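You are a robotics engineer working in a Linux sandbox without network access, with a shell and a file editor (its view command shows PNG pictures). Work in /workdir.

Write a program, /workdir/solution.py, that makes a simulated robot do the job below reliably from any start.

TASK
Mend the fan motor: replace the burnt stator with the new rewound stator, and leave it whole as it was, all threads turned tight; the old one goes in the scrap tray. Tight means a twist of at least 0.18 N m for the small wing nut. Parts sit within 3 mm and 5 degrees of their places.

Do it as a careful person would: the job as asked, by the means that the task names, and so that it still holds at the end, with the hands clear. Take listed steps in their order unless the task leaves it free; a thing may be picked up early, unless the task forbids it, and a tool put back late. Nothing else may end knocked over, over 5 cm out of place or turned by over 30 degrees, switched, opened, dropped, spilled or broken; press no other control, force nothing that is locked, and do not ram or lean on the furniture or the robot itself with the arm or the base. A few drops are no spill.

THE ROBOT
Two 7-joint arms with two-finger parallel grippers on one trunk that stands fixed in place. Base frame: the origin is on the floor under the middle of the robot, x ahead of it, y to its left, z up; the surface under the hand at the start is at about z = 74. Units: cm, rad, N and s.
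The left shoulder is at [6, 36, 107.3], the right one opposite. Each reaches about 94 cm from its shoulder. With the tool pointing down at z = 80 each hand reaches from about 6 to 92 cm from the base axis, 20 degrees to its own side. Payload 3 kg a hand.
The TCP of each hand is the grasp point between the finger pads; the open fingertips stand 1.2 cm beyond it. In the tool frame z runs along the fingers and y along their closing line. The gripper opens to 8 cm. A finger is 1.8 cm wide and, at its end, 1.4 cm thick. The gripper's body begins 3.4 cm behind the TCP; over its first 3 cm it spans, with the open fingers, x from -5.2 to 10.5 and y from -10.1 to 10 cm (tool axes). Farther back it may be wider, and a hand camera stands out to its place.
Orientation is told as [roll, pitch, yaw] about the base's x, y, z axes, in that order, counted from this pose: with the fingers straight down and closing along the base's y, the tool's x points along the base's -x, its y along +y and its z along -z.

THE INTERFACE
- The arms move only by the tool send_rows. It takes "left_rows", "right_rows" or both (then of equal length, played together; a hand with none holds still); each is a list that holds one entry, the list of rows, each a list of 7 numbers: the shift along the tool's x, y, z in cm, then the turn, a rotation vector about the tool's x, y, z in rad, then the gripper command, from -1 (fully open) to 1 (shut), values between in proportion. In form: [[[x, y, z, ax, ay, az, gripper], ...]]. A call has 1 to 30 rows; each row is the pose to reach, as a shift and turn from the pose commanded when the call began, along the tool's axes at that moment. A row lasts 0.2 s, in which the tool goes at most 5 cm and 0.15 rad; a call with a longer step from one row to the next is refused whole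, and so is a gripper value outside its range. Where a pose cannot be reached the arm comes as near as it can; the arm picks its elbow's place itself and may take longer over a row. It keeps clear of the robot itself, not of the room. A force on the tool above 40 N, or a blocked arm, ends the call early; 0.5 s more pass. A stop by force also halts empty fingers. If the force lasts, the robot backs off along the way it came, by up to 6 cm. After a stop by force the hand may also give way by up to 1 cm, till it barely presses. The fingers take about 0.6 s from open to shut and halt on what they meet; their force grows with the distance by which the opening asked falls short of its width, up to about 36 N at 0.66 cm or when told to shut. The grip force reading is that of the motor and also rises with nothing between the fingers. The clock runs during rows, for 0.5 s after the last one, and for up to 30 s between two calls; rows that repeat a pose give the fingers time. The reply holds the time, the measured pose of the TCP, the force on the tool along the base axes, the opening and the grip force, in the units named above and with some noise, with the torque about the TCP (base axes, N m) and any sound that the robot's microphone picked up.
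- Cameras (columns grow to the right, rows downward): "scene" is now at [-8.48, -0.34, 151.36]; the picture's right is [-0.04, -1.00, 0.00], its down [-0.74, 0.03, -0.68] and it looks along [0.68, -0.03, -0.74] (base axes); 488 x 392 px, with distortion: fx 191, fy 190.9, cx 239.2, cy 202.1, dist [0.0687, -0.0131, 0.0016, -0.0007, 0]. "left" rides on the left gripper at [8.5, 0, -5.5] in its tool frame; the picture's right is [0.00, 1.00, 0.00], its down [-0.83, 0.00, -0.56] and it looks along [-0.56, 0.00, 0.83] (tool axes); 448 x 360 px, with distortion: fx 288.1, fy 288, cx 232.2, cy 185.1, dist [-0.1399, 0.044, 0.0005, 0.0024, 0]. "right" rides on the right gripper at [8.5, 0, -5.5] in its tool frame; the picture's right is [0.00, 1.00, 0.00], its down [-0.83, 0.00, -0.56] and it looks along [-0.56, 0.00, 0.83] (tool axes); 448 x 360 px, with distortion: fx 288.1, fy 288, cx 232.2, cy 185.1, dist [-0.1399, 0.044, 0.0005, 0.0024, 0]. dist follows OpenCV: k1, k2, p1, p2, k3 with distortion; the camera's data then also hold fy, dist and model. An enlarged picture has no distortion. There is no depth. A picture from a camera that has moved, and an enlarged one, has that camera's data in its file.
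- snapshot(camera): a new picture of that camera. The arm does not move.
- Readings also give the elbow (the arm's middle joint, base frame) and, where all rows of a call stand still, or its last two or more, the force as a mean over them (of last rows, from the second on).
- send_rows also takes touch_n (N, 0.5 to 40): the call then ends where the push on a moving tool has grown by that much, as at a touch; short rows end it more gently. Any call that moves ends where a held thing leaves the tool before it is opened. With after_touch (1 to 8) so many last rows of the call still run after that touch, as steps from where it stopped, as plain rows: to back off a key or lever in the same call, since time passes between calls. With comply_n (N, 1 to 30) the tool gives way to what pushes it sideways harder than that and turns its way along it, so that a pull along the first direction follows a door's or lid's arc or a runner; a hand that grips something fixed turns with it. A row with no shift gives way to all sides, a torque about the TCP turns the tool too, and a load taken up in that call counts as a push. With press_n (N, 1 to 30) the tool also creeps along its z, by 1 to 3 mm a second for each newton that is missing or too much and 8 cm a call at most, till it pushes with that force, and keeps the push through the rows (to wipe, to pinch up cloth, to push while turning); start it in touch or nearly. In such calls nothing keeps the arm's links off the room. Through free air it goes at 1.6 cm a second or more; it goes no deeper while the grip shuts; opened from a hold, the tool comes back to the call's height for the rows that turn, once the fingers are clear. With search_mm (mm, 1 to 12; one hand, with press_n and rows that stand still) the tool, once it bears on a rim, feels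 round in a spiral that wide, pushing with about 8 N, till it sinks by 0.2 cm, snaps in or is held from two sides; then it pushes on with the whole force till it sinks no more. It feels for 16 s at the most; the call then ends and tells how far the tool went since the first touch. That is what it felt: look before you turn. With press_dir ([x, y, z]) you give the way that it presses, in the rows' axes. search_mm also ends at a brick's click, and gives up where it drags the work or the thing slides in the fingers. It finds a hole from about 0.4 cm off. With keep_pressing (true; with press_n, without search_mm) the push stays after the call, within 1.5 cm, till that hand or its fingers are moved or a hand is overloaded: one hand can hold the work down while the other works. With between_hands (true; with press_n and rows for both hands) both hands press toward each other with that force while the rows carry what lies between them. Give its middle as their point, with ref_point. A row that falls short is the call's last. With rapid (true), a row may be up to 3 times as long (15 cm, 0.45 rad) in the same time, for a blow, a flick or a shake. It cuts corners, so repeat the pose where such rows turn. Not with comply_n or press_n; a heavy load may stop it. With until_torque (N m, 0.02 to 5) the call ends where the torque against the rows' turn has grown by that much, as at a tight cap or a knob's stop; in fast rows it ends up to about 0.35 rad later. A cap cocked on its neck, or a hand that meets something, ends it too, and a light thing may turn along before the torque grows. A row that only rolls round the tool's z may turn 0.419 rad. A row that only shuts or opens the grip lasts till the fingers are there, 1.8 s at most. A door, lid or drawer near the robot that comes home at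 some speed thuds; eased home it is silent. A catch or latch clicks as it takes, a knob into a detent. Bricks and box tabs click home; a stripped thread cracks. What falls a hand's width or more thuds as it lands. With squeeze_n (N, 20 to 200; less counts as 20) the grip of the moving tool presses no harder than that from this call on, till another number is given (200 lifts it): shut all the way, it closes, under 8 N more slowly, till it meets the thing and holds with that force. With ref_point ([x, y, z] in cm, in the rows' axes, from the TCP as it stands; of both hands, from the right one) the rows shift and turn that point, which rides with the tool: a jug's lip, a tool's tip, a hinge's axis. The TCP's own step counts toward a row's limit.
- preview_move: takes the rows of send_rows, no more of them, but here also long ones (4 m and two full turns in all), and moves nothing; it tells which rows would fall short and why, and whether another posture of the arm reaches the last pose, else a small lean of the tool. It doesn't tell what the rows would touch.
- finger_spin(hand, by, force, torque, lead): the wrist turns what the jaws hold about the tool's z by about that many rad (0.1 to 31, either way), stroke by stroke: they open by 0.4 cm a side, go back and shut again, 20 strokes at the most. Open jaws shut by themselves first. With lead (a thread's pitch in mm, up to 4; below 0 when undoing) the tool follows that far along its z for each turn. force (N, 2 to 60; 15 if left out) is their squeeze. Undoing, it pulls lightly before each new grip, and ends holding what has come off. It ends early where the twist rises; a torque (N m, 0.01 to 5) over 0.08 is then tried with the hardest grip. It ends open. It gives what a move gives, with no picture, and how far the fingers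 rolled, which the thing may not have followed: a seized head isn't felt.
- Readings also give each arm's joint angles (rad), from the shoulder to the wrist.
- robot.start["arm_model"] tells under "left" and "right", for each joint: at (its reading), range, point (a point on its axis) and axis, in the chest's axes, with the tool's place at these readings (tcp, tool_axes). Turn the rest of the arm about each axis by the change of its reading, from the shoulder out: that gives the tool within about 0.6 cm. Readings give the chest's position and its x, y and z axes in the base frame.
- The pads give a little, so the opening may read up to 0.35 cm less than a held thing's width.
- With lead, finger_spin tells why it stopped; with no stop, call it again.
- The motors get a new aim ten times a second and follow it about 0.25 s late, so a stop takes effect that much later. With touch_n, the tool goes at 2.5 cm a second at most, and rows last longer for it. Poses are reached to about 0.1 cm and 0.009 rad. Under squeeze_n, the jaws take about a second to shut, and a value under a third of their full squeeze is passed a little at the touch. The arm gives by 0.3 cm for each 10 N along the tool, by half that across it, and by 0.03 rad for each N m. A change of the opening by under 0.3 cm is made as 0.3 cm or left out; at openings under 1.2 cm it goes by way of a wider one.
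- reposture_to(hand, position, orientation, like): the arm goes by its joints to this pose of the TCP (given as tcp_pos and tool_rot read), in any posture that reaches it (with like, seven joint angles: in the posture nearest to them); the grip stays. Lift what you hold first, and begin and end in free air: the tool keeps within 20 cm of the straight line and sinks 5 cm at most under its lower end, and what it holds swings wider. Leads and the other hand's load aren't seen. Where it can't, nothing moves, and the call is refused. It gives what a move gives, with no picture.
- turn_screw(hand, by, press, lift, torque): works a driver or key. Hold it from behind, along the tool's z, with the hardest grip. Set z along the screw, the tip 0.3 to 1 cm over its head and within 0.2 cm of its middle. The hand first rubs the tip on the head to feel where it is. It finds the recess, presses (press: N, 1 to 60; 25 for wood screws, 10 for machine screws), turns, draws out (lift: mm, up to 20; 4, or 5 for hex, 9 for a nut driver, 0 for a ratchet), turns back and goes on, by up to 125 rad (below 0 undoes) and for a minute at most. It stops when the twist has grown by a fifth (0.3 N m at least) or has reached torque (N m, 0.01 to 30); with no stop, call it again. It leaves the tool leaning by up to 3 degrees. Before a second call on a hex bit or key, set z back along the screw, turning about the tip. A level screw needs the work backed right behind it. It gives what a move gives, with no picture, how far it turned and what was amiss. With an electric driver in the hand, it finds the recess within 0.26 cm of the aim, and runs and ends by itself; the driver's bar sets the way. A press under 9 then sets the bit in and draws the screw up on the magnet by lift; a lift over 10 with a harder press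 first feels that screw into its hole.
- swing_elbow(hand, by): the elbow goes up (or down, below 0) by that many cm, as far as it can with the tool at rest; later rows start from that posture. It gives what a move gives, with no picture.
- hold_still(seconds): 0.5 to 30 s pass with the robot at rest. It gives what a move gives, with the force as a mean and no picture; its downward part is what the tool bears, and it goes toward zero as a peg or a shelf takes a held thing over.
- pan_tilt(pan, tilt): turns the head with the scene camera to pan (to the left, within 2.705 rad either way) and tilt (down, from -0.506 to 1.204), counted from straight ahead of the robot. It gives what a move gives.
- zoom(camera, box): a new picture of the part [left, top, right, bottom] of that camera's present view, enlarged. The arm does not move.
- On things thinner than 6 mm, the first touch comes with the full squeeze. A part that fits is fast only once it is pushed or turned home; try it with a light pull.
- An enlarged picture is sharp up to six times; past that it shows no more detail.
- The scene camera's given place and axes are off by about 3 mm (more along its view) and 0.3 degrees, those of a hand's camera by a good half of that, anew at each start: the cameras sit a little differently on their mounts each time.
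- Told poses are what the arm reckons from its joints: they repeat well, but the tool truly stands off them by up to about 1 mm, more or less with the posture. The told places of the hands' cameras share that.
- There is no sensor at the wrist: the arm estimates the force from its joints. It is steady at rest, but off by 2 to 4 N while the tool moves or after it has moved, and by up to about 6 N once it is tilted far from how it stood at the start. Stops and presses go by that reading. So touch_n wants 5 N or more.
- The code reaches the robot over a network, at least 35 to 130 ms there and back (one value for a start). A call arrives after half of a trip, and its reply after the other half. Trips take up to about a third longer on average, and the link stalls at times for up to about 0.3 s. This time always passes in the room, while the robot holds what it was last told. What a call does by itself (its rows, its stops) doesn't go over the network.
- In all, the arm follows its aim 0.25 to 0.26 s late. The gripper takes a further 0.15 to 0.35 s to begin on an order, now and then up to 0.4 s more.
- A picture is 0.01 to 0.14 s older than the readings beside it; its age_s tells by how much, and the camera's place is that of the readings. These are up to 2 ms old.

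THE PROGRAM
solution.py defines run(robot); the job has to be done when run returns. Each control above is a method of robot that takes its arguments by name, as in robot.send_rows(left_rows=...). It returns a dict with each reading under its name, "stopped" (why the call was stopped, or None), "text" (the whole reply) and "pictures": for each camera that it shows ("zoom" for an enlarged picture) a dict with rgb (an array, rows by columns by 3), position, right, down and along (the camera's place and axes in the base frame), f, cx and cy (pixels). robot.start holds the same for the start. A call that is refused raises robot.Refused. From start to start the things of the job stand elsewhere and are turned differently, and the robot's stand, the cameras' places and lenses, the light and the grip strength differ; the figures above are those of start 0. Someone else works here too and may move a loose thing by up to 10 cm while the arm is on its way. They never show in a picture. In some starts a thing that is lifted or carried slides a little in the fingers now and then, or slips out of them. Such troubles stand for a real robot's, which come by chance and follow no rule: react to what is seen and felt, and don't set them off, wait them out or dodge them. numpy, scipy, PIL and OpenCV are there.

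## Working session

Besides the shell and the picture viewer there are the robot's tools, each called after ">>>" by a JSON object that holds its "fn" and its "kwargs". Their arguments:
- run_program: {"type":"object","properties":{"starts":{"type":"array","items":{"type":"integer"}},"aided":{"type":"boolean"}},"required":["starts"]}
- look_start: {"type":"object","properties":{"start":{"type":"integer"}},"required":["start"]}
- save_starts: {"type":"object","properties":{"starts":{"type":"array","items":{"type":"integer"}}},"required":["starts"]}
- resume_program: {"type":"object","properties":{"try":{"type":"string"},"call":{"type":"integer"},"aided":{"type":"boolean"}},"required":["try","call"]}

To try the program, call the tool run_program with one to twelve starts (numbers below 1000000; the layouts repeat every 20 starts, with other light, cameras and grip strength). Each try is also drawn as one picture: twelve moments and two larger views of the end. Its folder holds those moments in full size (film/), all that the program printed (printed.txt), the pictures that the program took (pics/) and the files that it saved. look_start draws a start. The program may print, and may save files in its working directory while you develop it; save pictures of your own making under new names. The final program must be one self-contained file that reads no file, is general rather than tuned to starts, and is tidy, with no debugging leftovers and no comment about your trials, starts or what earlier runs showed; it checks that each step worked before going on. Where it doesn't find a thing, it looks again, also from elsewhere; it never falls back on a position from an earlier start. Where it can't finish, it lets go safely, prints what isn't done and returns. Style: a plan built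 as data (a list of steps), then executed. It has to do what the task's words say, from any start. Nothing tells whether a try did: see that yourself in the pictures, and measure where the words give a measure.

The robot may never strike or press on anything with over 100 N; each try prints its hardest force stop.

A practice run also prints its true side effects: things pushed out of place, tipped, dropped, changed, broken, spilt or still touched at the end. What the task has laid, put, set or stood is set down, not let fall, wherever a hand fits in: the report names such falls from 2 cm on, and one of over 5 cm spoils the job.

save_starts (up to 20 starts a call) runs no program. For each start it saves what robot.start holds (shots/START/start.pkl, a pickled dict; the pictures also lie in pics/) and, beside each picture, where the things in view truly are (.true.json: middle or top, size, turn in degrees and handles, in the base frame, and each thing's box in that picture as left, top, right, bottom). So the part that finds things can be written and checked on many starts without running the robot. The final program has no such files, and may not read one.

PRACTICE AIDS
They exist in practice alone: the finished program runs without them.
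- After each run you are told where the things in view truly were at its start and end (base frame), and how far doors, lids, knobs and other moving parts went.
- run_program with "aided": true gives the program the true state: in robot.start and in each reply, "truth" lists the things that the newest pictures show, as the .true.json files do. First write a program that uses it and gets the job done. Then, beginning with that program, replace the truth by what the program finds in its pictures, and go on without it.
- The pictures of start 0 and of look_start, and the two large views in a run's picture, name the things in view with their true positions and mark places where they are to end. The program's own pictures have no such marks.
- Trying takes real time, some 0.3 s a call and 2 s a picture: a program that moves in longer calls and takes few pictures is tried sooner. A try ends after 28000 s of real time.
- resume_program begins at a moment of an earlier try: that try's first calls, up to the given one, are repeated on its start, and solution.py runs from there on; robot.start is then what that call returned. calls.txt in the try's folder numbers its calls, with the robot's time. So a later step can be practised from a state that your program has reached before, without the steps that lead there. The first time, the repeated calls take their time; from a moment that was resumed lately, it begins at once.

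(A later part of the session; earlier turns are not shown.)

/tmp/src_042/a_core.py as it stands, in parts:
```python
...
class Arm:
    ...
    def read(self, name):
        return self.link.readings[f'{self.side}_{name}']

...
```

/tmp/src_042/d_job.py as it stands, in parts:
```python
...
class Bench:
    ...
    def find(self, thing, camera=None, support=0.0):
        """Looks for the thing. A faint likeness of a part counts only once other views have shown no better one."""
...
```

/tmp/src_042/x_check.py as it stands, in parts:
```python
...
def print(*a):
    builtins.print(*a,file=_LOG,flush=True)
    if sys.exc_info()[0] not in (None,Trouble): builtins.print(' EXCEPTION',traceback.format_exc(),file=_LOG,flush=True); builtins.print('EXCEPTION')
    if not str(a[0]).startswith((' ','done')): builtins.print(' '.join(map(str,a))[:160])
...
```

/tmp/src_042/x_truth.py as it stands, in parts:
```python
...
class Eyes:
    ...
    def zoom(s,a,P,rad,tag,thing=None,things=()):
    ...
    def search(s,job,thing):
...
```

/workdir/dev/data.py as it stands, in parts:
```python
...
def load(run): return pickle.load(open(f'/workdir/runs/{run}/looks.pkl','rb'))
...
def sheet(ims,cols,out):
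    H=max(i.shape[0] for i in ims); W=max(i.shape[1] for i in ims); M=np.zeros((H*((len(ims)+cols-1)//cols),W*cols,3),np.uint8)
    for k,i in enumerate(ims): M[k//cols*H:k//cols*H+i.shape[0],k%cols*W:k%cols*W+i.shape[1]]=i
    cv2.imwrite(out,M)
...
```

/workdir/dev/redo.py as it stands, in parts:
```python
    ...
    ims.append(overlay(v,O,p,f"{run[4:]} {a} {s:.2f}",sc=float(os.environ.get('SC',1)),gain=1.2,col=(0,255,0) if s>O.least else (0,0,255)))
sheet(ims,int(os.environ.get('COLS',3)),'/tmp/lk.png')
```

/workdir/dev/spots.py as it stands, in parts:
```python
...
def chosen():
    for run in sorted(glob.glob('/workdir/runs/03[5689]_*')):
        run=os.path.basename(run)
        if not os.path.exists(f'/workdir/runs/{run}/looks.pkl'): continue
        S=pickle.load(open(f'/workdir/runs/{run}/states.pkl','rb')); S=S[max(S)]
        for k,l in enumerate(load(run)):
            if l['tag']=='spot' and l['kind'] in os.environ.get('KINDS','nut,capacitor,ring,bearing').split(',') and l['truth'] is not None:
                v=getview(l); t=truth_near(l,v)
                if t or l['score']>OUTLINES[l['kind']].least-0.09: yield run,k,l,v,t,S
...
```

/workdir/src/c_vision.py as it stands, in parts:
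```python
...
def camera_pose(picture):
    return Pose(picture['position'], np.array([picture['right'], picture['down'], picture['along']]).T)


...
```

```bash
cd /workdir && cat > dev/sheet.py <<'E'
"""contact sheet of a try's own pictures between two robot times: sheet.py run t0 t1 [every]"""
import sys,json,cv2,numpy as np,os,glob
run='/workdir/runs/'+sys.argv[1]; t0,t1=map(float,sys.argv[2:4]); ev=int(sys.argv[4]) if len(sys.argv)>4 else 1
ims=[]; F=sorted(glob.glob(run+'/pics/*_zoom.png'),key=lambda f:int(os.path.basename(f).split('_')[0]))
Z=[l.split() for l in open(run+'/calls.txt') if 'zoom' in l]; print(len(F),len(Z))
for (n,t,*_),f in zip(Z,F):
    if t0<=float(t)<=t1:
        j=json.load(open(f[:-3]+'json')); im=cv2.resize(cv2.imread(f),(256,206)); p=np.round(j['position']).astype(int)
        cv2.putText(im,f'{n} {t}s {p[0]},{p[1]},{p[2]}',(3,14),0,0.45,(0,255,255),1); ims.append(im)
ims=ims[::ev][:30]; print(len(ims))
while len(ims)%6: ims.append(0*ims[0])
cv2.imwrite('/tmp/lk.png',np.vstack([np.hstack(ims[k:k+6]) for k in range(0,len(ims),6)]))
E
python dev/sheet.py 042_start90 225 480; awk '$2>=225 && $2<=480' runs/042_start90/calls.txt | awk '{printf "%s:%s:%s ", $1,$2,substr($4,1,1)}' | fold -w 220
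```

```text
297 297
30
167:229.4:s 168:235.8:s 169:236.6:s 170:237.6:s 171:237.7:z 172:237.8:z 173:239.4:s 174:241.0:s 175:241.7:s 176:242.5:s 177:244.2:s 178:245.4:s 179:246.2:s 180:246.2:z 181:246.7:p 182:247.4:s 183:251.6:s 184:251.7:z 185:
252.9:s 186:254.9:s 187:256.1:s 188:257.3:s 189:257.4:z 190:257.6:p 191:258.4:s 192:261.6:s 193:261.6:z 194:261.8:z 195:263.3:s 196:264.7:s 197:271.3:s 198:277.9:s 199:282.7:s 200:283.5:s 201:284.9:s 202:285.0:z 203:285.
2:z 204:288.4:s 205:288.4:z 206:288.6:z 207:294.0:s 208:294.1:z 209:294.2:z 210:294.5:p 211:300.5:s 212:300.6:z 213:300.9:z 214:303.1:z 215:305.4:z 216:307.8:z 217:308.2:z 218:310.7:z 219:313.0:z 220:315.7:z 221:318.1:z 
222:320.3:z 223:323.2:z 224:325.7:z 225:327.1:z 226:329.7:z 227:332.6:z 228:335.1:z 229:337.5:z 230:340.0:z 231:342.7:z 232:345.4:z 233:347.5:z 234:350.1:z 235:352.1:z 236:354.8:z 237:357.0:z 238:358.9:z 239:361.3:z 240:
363.6:z 241:366.2:z 242:367.2:z 243:369.4:z 244:371.1:z 245:373.4:z 246:376.0:z 247:383.4:s 248:383.4:z 249:384.1:z 250:385.7:z 251:387.2:z 252:388.5:z 253:389.9:z 254:391.3:z 255:392.8:z 256:394.3:z 257:395.9:z 258:396.
2:z 259:398.2:z 260:400.1:z 261:402.0:z 262:403.8:z 263:405.4:z 264:407.4:z 265:409.2:z 266:410.6:z 267:412.6:z 268:414.5:z 269:416.5:z 270:417.7:z 271:419.1:z 272:420.7:z 273:422.1:z 274:423.7:z 275:425.9:z 276:427.9:z 
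277:429.5:z 278:431.5:z 279:432.3:z 280:434.1:z 281:436.0:z 282:437.4:z 283:438.2:z 284:440.1:z 285:441.8:z 286:443.4:z 287:445.1:z 288:447.2:p 289:451.5:s 290:451.6:z 291:452.2:p 292:453.0:s 293:454.2:s 294:455.8:s 295:
456.6:s 296:458.6:s 297:459.8:s 298:461.0:s 299:462.2:s 300:463.2:s 301:464.4:s 302:465.4:s 303:465.7:p 304:468.9:s 305:469.0:z 306:469.4:p 307:474.8:s 308:476.4:s 309:477.1:s 310:477.9:s 311:478.7:s 312:479.5:s 
```

View /tmp/lk.png

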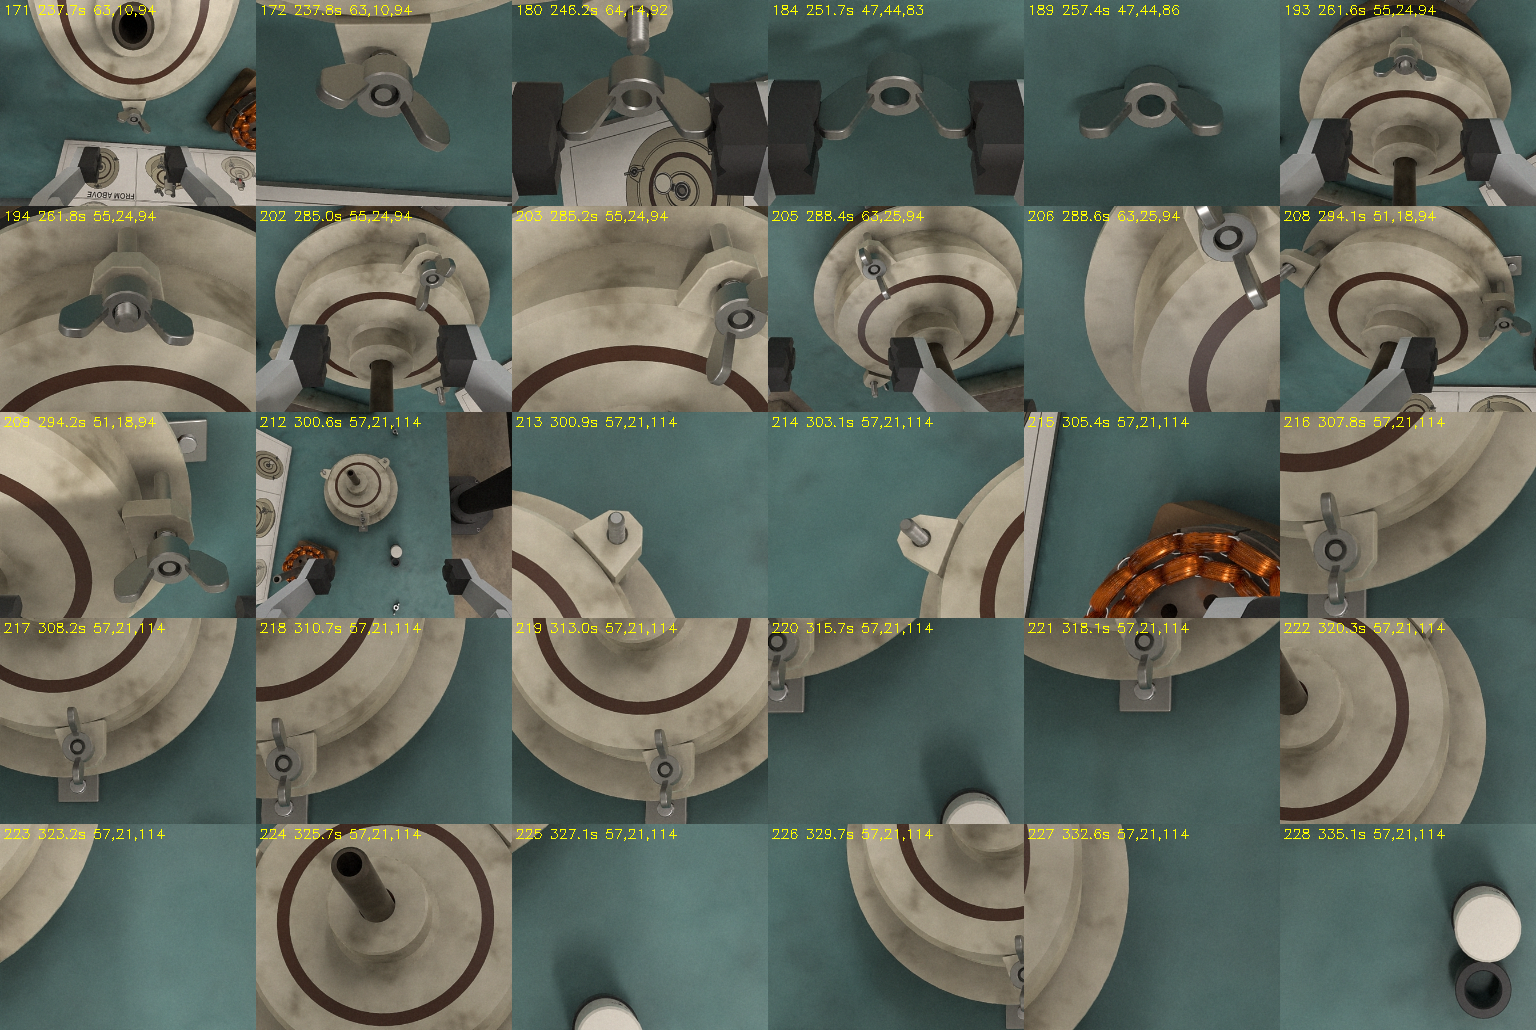

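```bash
cd /workdir && cat > solution.py <<'E'
def run(robot):
    s=robot.start
    print([l for l in s['text'].splitlines() if l.startswith(('clock','left_tcp','left_tool','left_wrist','left_ft','left_grip_w','stopped'))])
    r=robot.zoom(camera='left',box=[130,150,330,310])
    r=robot.zoom(camera='scene',box=[180,150,300,246])
E
cp solution.py /tmp/probe.py
```

```text
(no output)
```

>>> {"fn": "resume_program", "kwargs": {"try": "042_start90", "call": 196, "aided": true}}

```text
start 90: the program ran to its end; ended at 265 s after 2 calls; force stops 0; side effects: none; picture: runs/044_start90/film.png
truly, at the start (base frame, cm): rewound stator middle [76.2, 29.0, 81.7], turned -108.0 degrees; top cover middle [64.5, 10.0, 81.7], turned -90.0 degrees; clip-on capacitor middle [62.6, 8.5, 86.8], turned -120.0 degrees; small wing nut middle [71.5, 10.0, 83.4], turned -90.0 degrees; small wing nut middle [59.5, 16.9, 83.4], turned -90.0 degrees; small wing nut middle [59.5, 3.1, 83.4], turned -90.0 degrees; burnt stator middle [63.5, 10.0, 82.8], turned -90.0 degrees; scrap top [68.5, -22.0, 74.4], turned -90.0 degrees; motor housing middle [63.5, 10.0, 80.0], turned -90.0 degrees; scrap tray middle [68.5, -22.0, 75.5], turned -90.0 degrees; stator rest block middle [76.2, 29.0, 75.3], turned -108.0 degrees
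truly, at the end (base frame, cm): rewound stator middle [76.2, 29.0, 81.7], turned -108.0 degrees; top cover middle [64.5, 10.0, 81.7], turned -90.0 degrees; clip-on capacitor middle [54.7, 26.8, 76.6], turned -91.0 degrees; small wing nut middle [54.7, 39.8, 74.9], turned 63.0 degrees; small wing nut middle [59.5, 16.9, 83.4], turned 25.0 degrees; small wing nut middle [54.8, -7.9, 74.9], turned 115.0 degrees; burnt stator middle [63.5, 10.0, 82.8], turned -89.0 degrees; scrap top [68.5, -22.0, 74.4], turned -90.0 degrees; motor housing middle [63.5, 10.0, 80.0], turned -90.0 degrees; stator rest block middle [76.2, 29.0, 75.3], turned -108.0 degrees; motor leaflet middle [95.8, 16.7, 87.3], turned -95.0 degrees; scrap tray middle [68.5, -22.0, 75.5], turned -90.0 degrees
['clock: 264.7', 'left_tcp_pos: [60.42, 15.17, 84.59]', 'left_tool_rot: [0.0, 0.002, -1.03]', 'left_wrist_force: [0.6, -0.7, -1.0]', 'left_ft_torque: [0.05, 0.01, 0.2]', 'left_grip_width: 0.0']
```

>>> {"fn": "resume_program", "kwargs": {"try": "042_start90", "call": 197, "aided": true}}

```text
start 90: the program ran to its end; ended at 271 s after 2 calls; force stops 0; side effects: fm nut1 is still touched; picture: runs/045_start90/film.png
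truly, at the start (base frame, cm): rewound stator middle [76.2, 29.0, 81.7], turned -108.0 degrees; top cover middle [64.5, 10.0, 81.7], turned -90.0 degrees; clip-on capacitor middle [62.6, 8.5, 86.8], turned -120.0 degrees; small wing nut middle [71.5, 10.0, 83.4], turned -90.0 degrees; small wing nut middle [59.5, 16.9, 83.4], turned -90.0 degrees; small wing nut middle [59.5, 3.1, 83.4], turned -90.0 degrees; burnt stator middle [63.5, 10.0, 82.8], turned -90.0 degrees; scrap top [68.5, -22.0, 74.4], turned -90.0 degrees; motor housing middle [63.5, 10.0, 80.0], turned -90.0 degrees; scrap tray middle [68.5, -22.0, 75.5], turned -90.0 degrees; stator rest block middle [76.2, 29.0, 75.3], turned -108.0 degrees
truly, at the end (base frame, cm): rewound stator middle [76.2, 29.0, 81.7], turned -108.0 degrees; top cover middle [64.4, 10.0, 81.7], turned -89.0 degrees; clip-on capacitor middle [54.7, 26.8, 76.6], turned -91.0 degrees; small wing nut middle [59.4, 16.8, 83.6], turned 164.0 degrees; small wing nut middle [54.8, -7.9, 74.9], turned 115.0 degrees; burnt stator middle [63.5, 10.0, 82.8], turned -89.0 degrees; scrap top [68.5, -22.0, 74.4], turned -90.0 degrees; motor housing middle [63.5, 10.0, 80.0], turned -89.0 degrees; stator rest block middle [76.2, 29.0, 75.3], turned -108.0 degrees; motor leaflet middle [95.8, 16.7, 87.3], turned -95.0 degrees; scrap tray middle [68.5, -22.0, 75.5], turned -90.0 degrees
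['clock: 271.3', 'left_tcp_pos: [58.93, 18.77, 84.81]', 'left_tool_rot: [0.002, 0.002, -1.028]', 'left_wrist_force: [2.3, 0.8, 0.2]', 'left_ft_torque: [-0.03, 0.06, 0.05]', 'left_grip_width: 0.0']
```

>>> {"fn": "resume_program", "kwargs": {"try": "042_start90", "call": 198, "aided": true}}

```text
start 90: the program ran to its end; ended at 278 s after 2 calls; force stops 0; side effects: fm nut1 is still touched; picture: runs/046_start90/film.png
truly, at the start (base frame, cm): rewound stator middle [76.2, 29.0, 81.7], turned -108.0 degrees; top cover middle [64.5, 10.0, 81.7], turned -90.0 degrees; clip-on capacitor middle [62.6, 8.5, 86.8], turned -120.0 degrees; small wing nut middle [71.5, 10.0, 83.4], turned -90.0 degrees; small wing nut middle [59.5, 16.9, 83.4], turned -90.0 degrees; small wing nut middle [59.5, 3.1, 83.4], turned -90.0 degrees; burnt stator middle [63.5, 10.0, 82.8], turned -90.0 degrees; scrap top [68.5, -22.0, 74.4], turned -90.0 degrees; motor housing middle [63.5, 10.0, 80.0], turned -90.0 degrees; scrap tray middle [68.5, -22.0, 75.5], turned -90.0 degrees; stator rest block middle [76.2, 29.0, 75.3], turned -108.0 degrees
truly, at the end (base frame, cm): rewound stator middle [76.2, 29.0, 81.7], turned -108.0 degrees; top cover middle [64.4, 10.0, 81.7], turned -88.0 degrees; clip-on capacitor middle [54.7, 26.8, 76.6], turned -91.0 degrees; small wing nut middle [59.2, 16.8, 83.9], turned -16.0 degrees; small wing nut middle [54.8, -7.9, 74.9], turned 115.0 degrees; burnt stator middle [63.4, 10.0, 82.8], turned -88.0 degrees; scrap top [68.5, -22.0, 74.4], turned -90.0 degrees; motor housing middle [63.4, 10.0, 80.0], turned -88.0 degrees; stator rest block middle [76.2, 29.0, 75.3], turned -108.0 degrees; motor leaflet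 middle [95.8, 16.7, 87.3], turned -95.0 degrees; scrap tray middle [68.5, -22.0, 75.5], turned -90.0 degrees
['clock: 277.9', 'left_tcp_pos: [59.95, 14.78, 85.1]', 'left_tool_rot: [0.0, 0.002, -1.037]', 'left_wrist_force: [-1.1, -1.0, -0.7]', 'left_ft_torque: [-0.05, -0.01, -0.01]', 'left_grip_width: 0.0']
```

>>> {"fn": "resume_program", "kwargs": {"try": "042_start90", "call": 199, "aided": true}}

```text
start 90: the program ran to its end; ended at 283 s after 2 calls; force stops 0; side effects: none; picture: runs/047_start90/film.png
truly, at the start (base frame, cm): rewound stator middle [76.2, 29.0, 81.7], turned -108.0 degrees; top cover middle [64.5, 10.0, 81.7], turned -90.0 degrees; clip-on capacitor middle [62.6, 8.5, 86.8], turned -120.0 degrees; small wing nut middle [71.5, 10.0, 83.4], turned -90.0 degrees; small wing nut middle [59.5, 16.9, 83.4], turned -90.0 degrees; small wing nut middle [59.5, 3.1, 83.4], turned -90.0 degrees; burnt stator middle [63.5, 10.0, 82.8], turned -90.0 degrees; scrap top [68.5, -22.0, 74.4], turned -90.0 degrees; motor housing middle [63.5, 10.0, 80.0], turned -90.0 degrees; scrap tray middle [68.5, -22.0, 75.5], turned -90.0 degrees; stator rest block middle [76.2, 29.0, 75.3], turned -108.0 degrees
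truly, at the end (base frame, cm): rewound stator middle [76.2, 29.0, 81.7], turned -108.0 degrees; top cover middle [64.2, 10.0, 81.7], turned -109.0 degrees; clip-on capacitor middle [54.7, 26.8, 76.6], turned -91.0 degrees; small wing nut middle [61.9, 18.2, 84.0], turned -84.0 degrees; small wing nut middle [54.8, -7.9, 74.9], turned 115.0 degrees; burnt stator middle [63.4, 10.3, 82.8], turned -108.0 degrees; scrap top [68.5, -22.0, 74.4], turned -90.0 degrees; motor housing middle [63.4, 10.3, 80.0], turned -109.0 degrees; stator rest block middle [76.2, 29.0, 75.3], turned -108.0 degrees; motor leaflet middle [95.8, 16.7, 87.3], turned -95.0 degrees; scrap tray middle [68.5, -22.0, 75.5], turned -90.0 degrees
['clock: 282.7', 'left_tcp_pos: [58.26, 18.31, 86.99]', 'left_tool_rot: [0.002, 0.0, -1.037]', 'left_wrist_force: [-0.3, -0.1, 0.3]', 'left_ft_torque: [0.0, 0.03, 0.01]', 'left_grip_width: 0.0']
```

```bash
cd /workdir && for f in runs/03[0-9]_*/log.txt runs/040_*/log.txt; do python - "$f" <<'E'
import sys,re
L=open(sys.argv[1]).read().splitlines()
for i,l in enumerate(L):
    if re.match(r'(unscrew|screw on).*passed its limit',l):
        t=float(L[i-1].split()[0]) if L[i-1].split()[0][0].isdigit() else None
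        prev=[x for x in L[:i] if ' measure nut ' in x][-1]; nxt=[x for x in L[i:] if ' measure nut ' in x][:1]
        g=lambda x: re.sub(r' +',' ',x)[:75]+' '+re.sub(r' +',' ',x[x.find('ERR'):] if 'ERR' in x else '')
        print(sys.argv[1][5:16],l[:22],re.search(r'row \d+',l).group(),re.search(r'\d+ N',l).group(),'dt',t and round(t-float(prev.split()[1]),1), re.search(r'F=\[.*?\]',L[i-1]).group() if t else '')
        print('      ',g(prev)); print('      ',g(nxt[0]) if nxt else '')
E
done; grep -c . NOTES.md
```

```text
030_start25 unscrew second nut: th row 12 55 N dt 6.3 F=[-2.6  0.6 -1.2]
        #96 373.9 l measure nut ok 0.46 p=[54.72 1.46 83.14] yaw 21 tilt 0.1 d=[-0 ERR [ 0.22 -0.34 -0.48] yaw -5.1 truetilt 5 BAD
        #98 383.8 l measure nut ok 0.51 p=[55.19 1.99 82.71] yaw 118 tilt 0.2 d=[- ERR [-0.01 -0.01 0.11] yaw 0.3 truetilt 0
035_start40 screw on third nut: th row 4 62 N dt None 
        #172 979.3 r measure nut ok 0.52 p=[ 44.2 -11.7 82.39] yaw 99 tilt 0.0 d=[ ERR [ 0.1 0.1 -0.11] yaw -0.3 truetilt 0
       
036_start62 unscrew second nut: th row 8 40 N dt 7.3 F=[0.4 1.9 0.8]
        #73 449.2 l measure nut ok 0.71 p=[36.6 46.79 74.93] yaw 96 tilt 118.4 d=[ ERR [ 0.01 0. -0.07] yaw 0.3 truetilt 118
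        #74 460.0 l measure nut ok 0.72 p=[36.59 46.76 74.97] yaw 96 tilt 118.3 d= ERR [-0. -0.03 -0.04] yaw 0.5 truetilt 118
040_start79 unscrew third nut: the row 2 40 N dt 18.1 F=[-3.4 -0.2  4.8]
        #47 162.1 r measure nut ok 0.66 p=[39.5 -6.91 82.65] yaw 24 tilt 0.1 d=[-0 
        #49 184.5 r measure nut ok 0.71 p=[39.57 -7.27 83.11] yaw 165 tilt 0.1 d=[ 
27
```

```bash
cd /workdir && awk '$2>=1120 && $2<=1330' runs/042_start90/calls.txt | awk '{printf "%s:%.1f%s ", $1,$2-t,substr($4,1,1); t=$2}' | fold -w 220; echo; awk '$2>=235 && $2<=330' runs/042_start96/calls.txt | awk '{printf "%s:%.1f%s ", $1,$2-t,substr($4,1,1); t=$2}' | fold -w 220;  python dev/sheet.py 042_start90 1120 1330
```

```text
751:1120.2s 752:1.6s 753:2.3s 754:4.6s 755:1.8s 756:0.8s 757:0.9s 758:0.7s 759:1.4s 760:1.4s 761:1.4s 762:1.7s 763:0.9s 764:0.1p 765:0.1p 766:0.8s 767:3.2s 768:1.0s 769:0.1z 770:1.7s 771:0.1z 772:1.7s 773:0.8s 774:1.8s 7
75:1.2s 776:1.0s 777:0.1z 778:4.4s 779:0.1z 780:1.0s 781:0.1z 782:0.8s 783:0.8s 784:0.8s 785:0.8s 786:0.8s 787:0.0z 788:1.1s 789:0.7s 790:0.8s 791:0.8s 792:0.8s 793:0.1z 794:1.9s 795:1.2s 796:1.2s 797:0.1z 798:0.9s 799:0
.0z 800:0.2z 801:2.4s 802:1.3s 803:6.6s 804:6.6s 805:2.5s 806:0.1p 807:0.8s 808:3.0s 809:0.1z 810:0.1z 811:3.4s 812:1.0s 813:1.0s 814:1.0s 815:1.2s 816:0.7s 817:0.8s 818:0.8s 819:0.8s 820:1.4s 821:1.6s 822:1.5s 823:1.6s 
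824:1.6s 825:1.6s 826:1.6s 827:1.6s 828:1.1s 829:4.6s 830:1.8s 831:1.0s 832:0.8s 833:0.7s 834:0.8s 835:1.4s 836:1.4s 837:1.2s 838:1.0s 839:0.8s 840:5.4s 841:0.0p 842:0.1p 843:5.0s 844:0.1z 845:1.7s 846:0.1z 847:1.7s 848:
0.8s 849:0.8s 850:1.7s 851:1.1s 852:1.0s 853:0.1z 854:1.0s 855:2.2s 856:0.1z 857:1.0s 858:0.1z 859:0.8s 860:0.8s 861:0.8s 862:0.7s 863:0.8s 864:0.1z 865:1.0s 866:0.7s 867:0.8s 868:0.8s 869:0.8s 870:0.1z 871:0.9s 872:0.8s
 873:0.8s 874:0.1z 875:1.9s 876:1.1s 877:1.4s 878:0.0z 879:1.0s 880:0.0z 881:0.2z 882:2.4s 883:1.4s 884:6.5s 885:6.6s 886:2.4s 887:0.1p 888:0.8s 889:3.0s 890:0.1z 891:0.1z 892:2.8s 893:1.0s 894:1.0s 895:0.9s 896:1.2s 897
:0.8s 898:1.8s 899:1.6s 900:1.5s 901:1.6s 902:1.6s 903:1.6s 904:1.6s 905:1.3s 906:4.6s 907:1.8s 908:1.6s 909:1.4s 
179:237.7s 180:6.6s 181:4.1s 182:0.8s 183:1.0s 184:0.1z 185:0.2z 186:1.8s 187:1.7s 188:0.9s 189:0.9s 190:0.8s 191:0.8s 192:1.9s 193:1.3s 194:0.8s 195:0.1z 196:0.4p 197:0.8s 198:4.6s 199:1.0s 200:0.1z 201:1.3s 202:1.8s 20
3:1.0s 204:1.3s 205:0.1z 206:0.2p 207:3.8s 208:0.1z 209:0.2z 210:1.8s 211:1.4s 212:6.7s 213:6.6s 214:3.1s 215:1.6s 216:1.0s 217:0.1p 218:1.1s 219:0.1z 220:0.1z 221:1.7s 222:1.4s 223:6.6s 224:1.2s 225:0.8s 226:1.0s 227:0.
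1z 228:0.2z 229:1.7s 230:1.6s 231:0.8s 232:0.9s 233:0.9s 234:0.8s 235:1.0s 236:1.2s 237:0.8s 238:0.1z 239:0.5p 240:0.8s 297 297
25
```

View /tmp/lk.png

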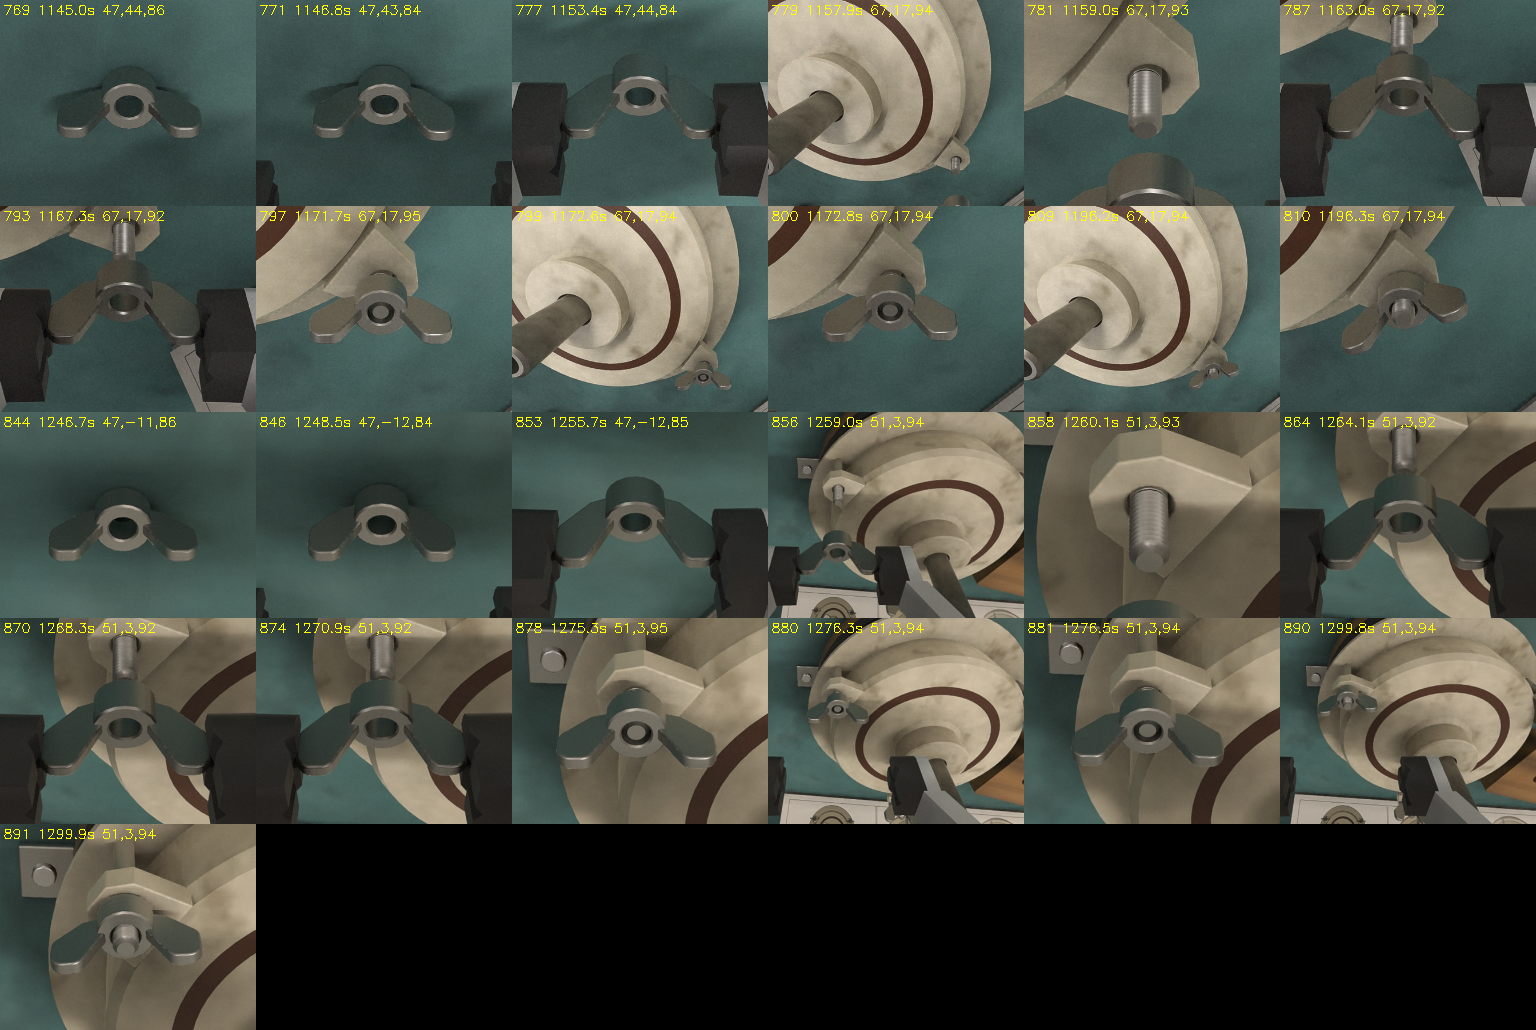

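```bash
cd /workdir && awk '$2>=960 && $2<=1125' runs/042_start90/calls.txt | awk '{printf "%s:%.1f%s ", $1,$2-t,substr($4,1,1); t=$2}' | fold -w 220; echo; python dev/sheet.py 042_start90 985 1125
```

```text
643:960.0s 644:0.8s 645:0.1z 646:5.3s 647:1.2s 648:1.6s 649:0.1z 650:6.6s 651:0.1p 652:0.1p 653:3.7s 654:1.0s 655:0.1z 656:1.7s 657:0.1z 658:1.7s 659:0.8s 660:0.8s 661:1.2s 662:1.1s 663:1.0s 664:0.1z 665:2.8s 666:0.1z 66
7:1.1s 668:0.1z 669:0.8s 670:0.9s 671:0.8s 672:0.7s 673:0.8s 674:0.1z 675:1.9s 676:1.0s 677:1.2s 678:0.1z 679:0.9s 680:0.1z 681:0.1z 682:2.4s 683:1.4s 684:6.6s 685:6.5s 686:2.4s 687:0.1p 688:0.8s 689:2.8s 690:0.1z 691:0.
1z 692:3.1s 693:4.4s 694:4.4s 695:2.8s 696:1.0s 697:1.1s 698:1.2s 699:0.8s 700:0.7s 701:0.8s 702:1.4s 703:4.6s 704:3.7s 705:1.5s 706:1.0s 707:0.1p 708:0.0p 709:1.2s 710:0.1z 711:0.1z 712:2.2s 713:1.0s 714:1.0s 715:0.9s 7
16:1.2s 717:2.0s 718:1.4s 719:1.2s 720:4.6s 721:1.8s 722:0.7s 723:0.8s 724:0.8s 725:1.6s 726:1.6s 727:1.5s 728:4.6s 729:3.7s 730:1.2s 731:1.0s 732:0.1p 733:0.1p 734:4.1s 735:0.1z 736:0.2z 737:2.6s 738:1.0s 739:0.9s 740:1
.0s 741:1.2s 742:0.8s 743:0.8s 744:1.6s 745:1.5s 746:1.6s 747:1.6s 748:1.6s 749:1.6s 750:1.6s 751:1.5s 752:1.6s 753:2.3s 
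297 297
13
```

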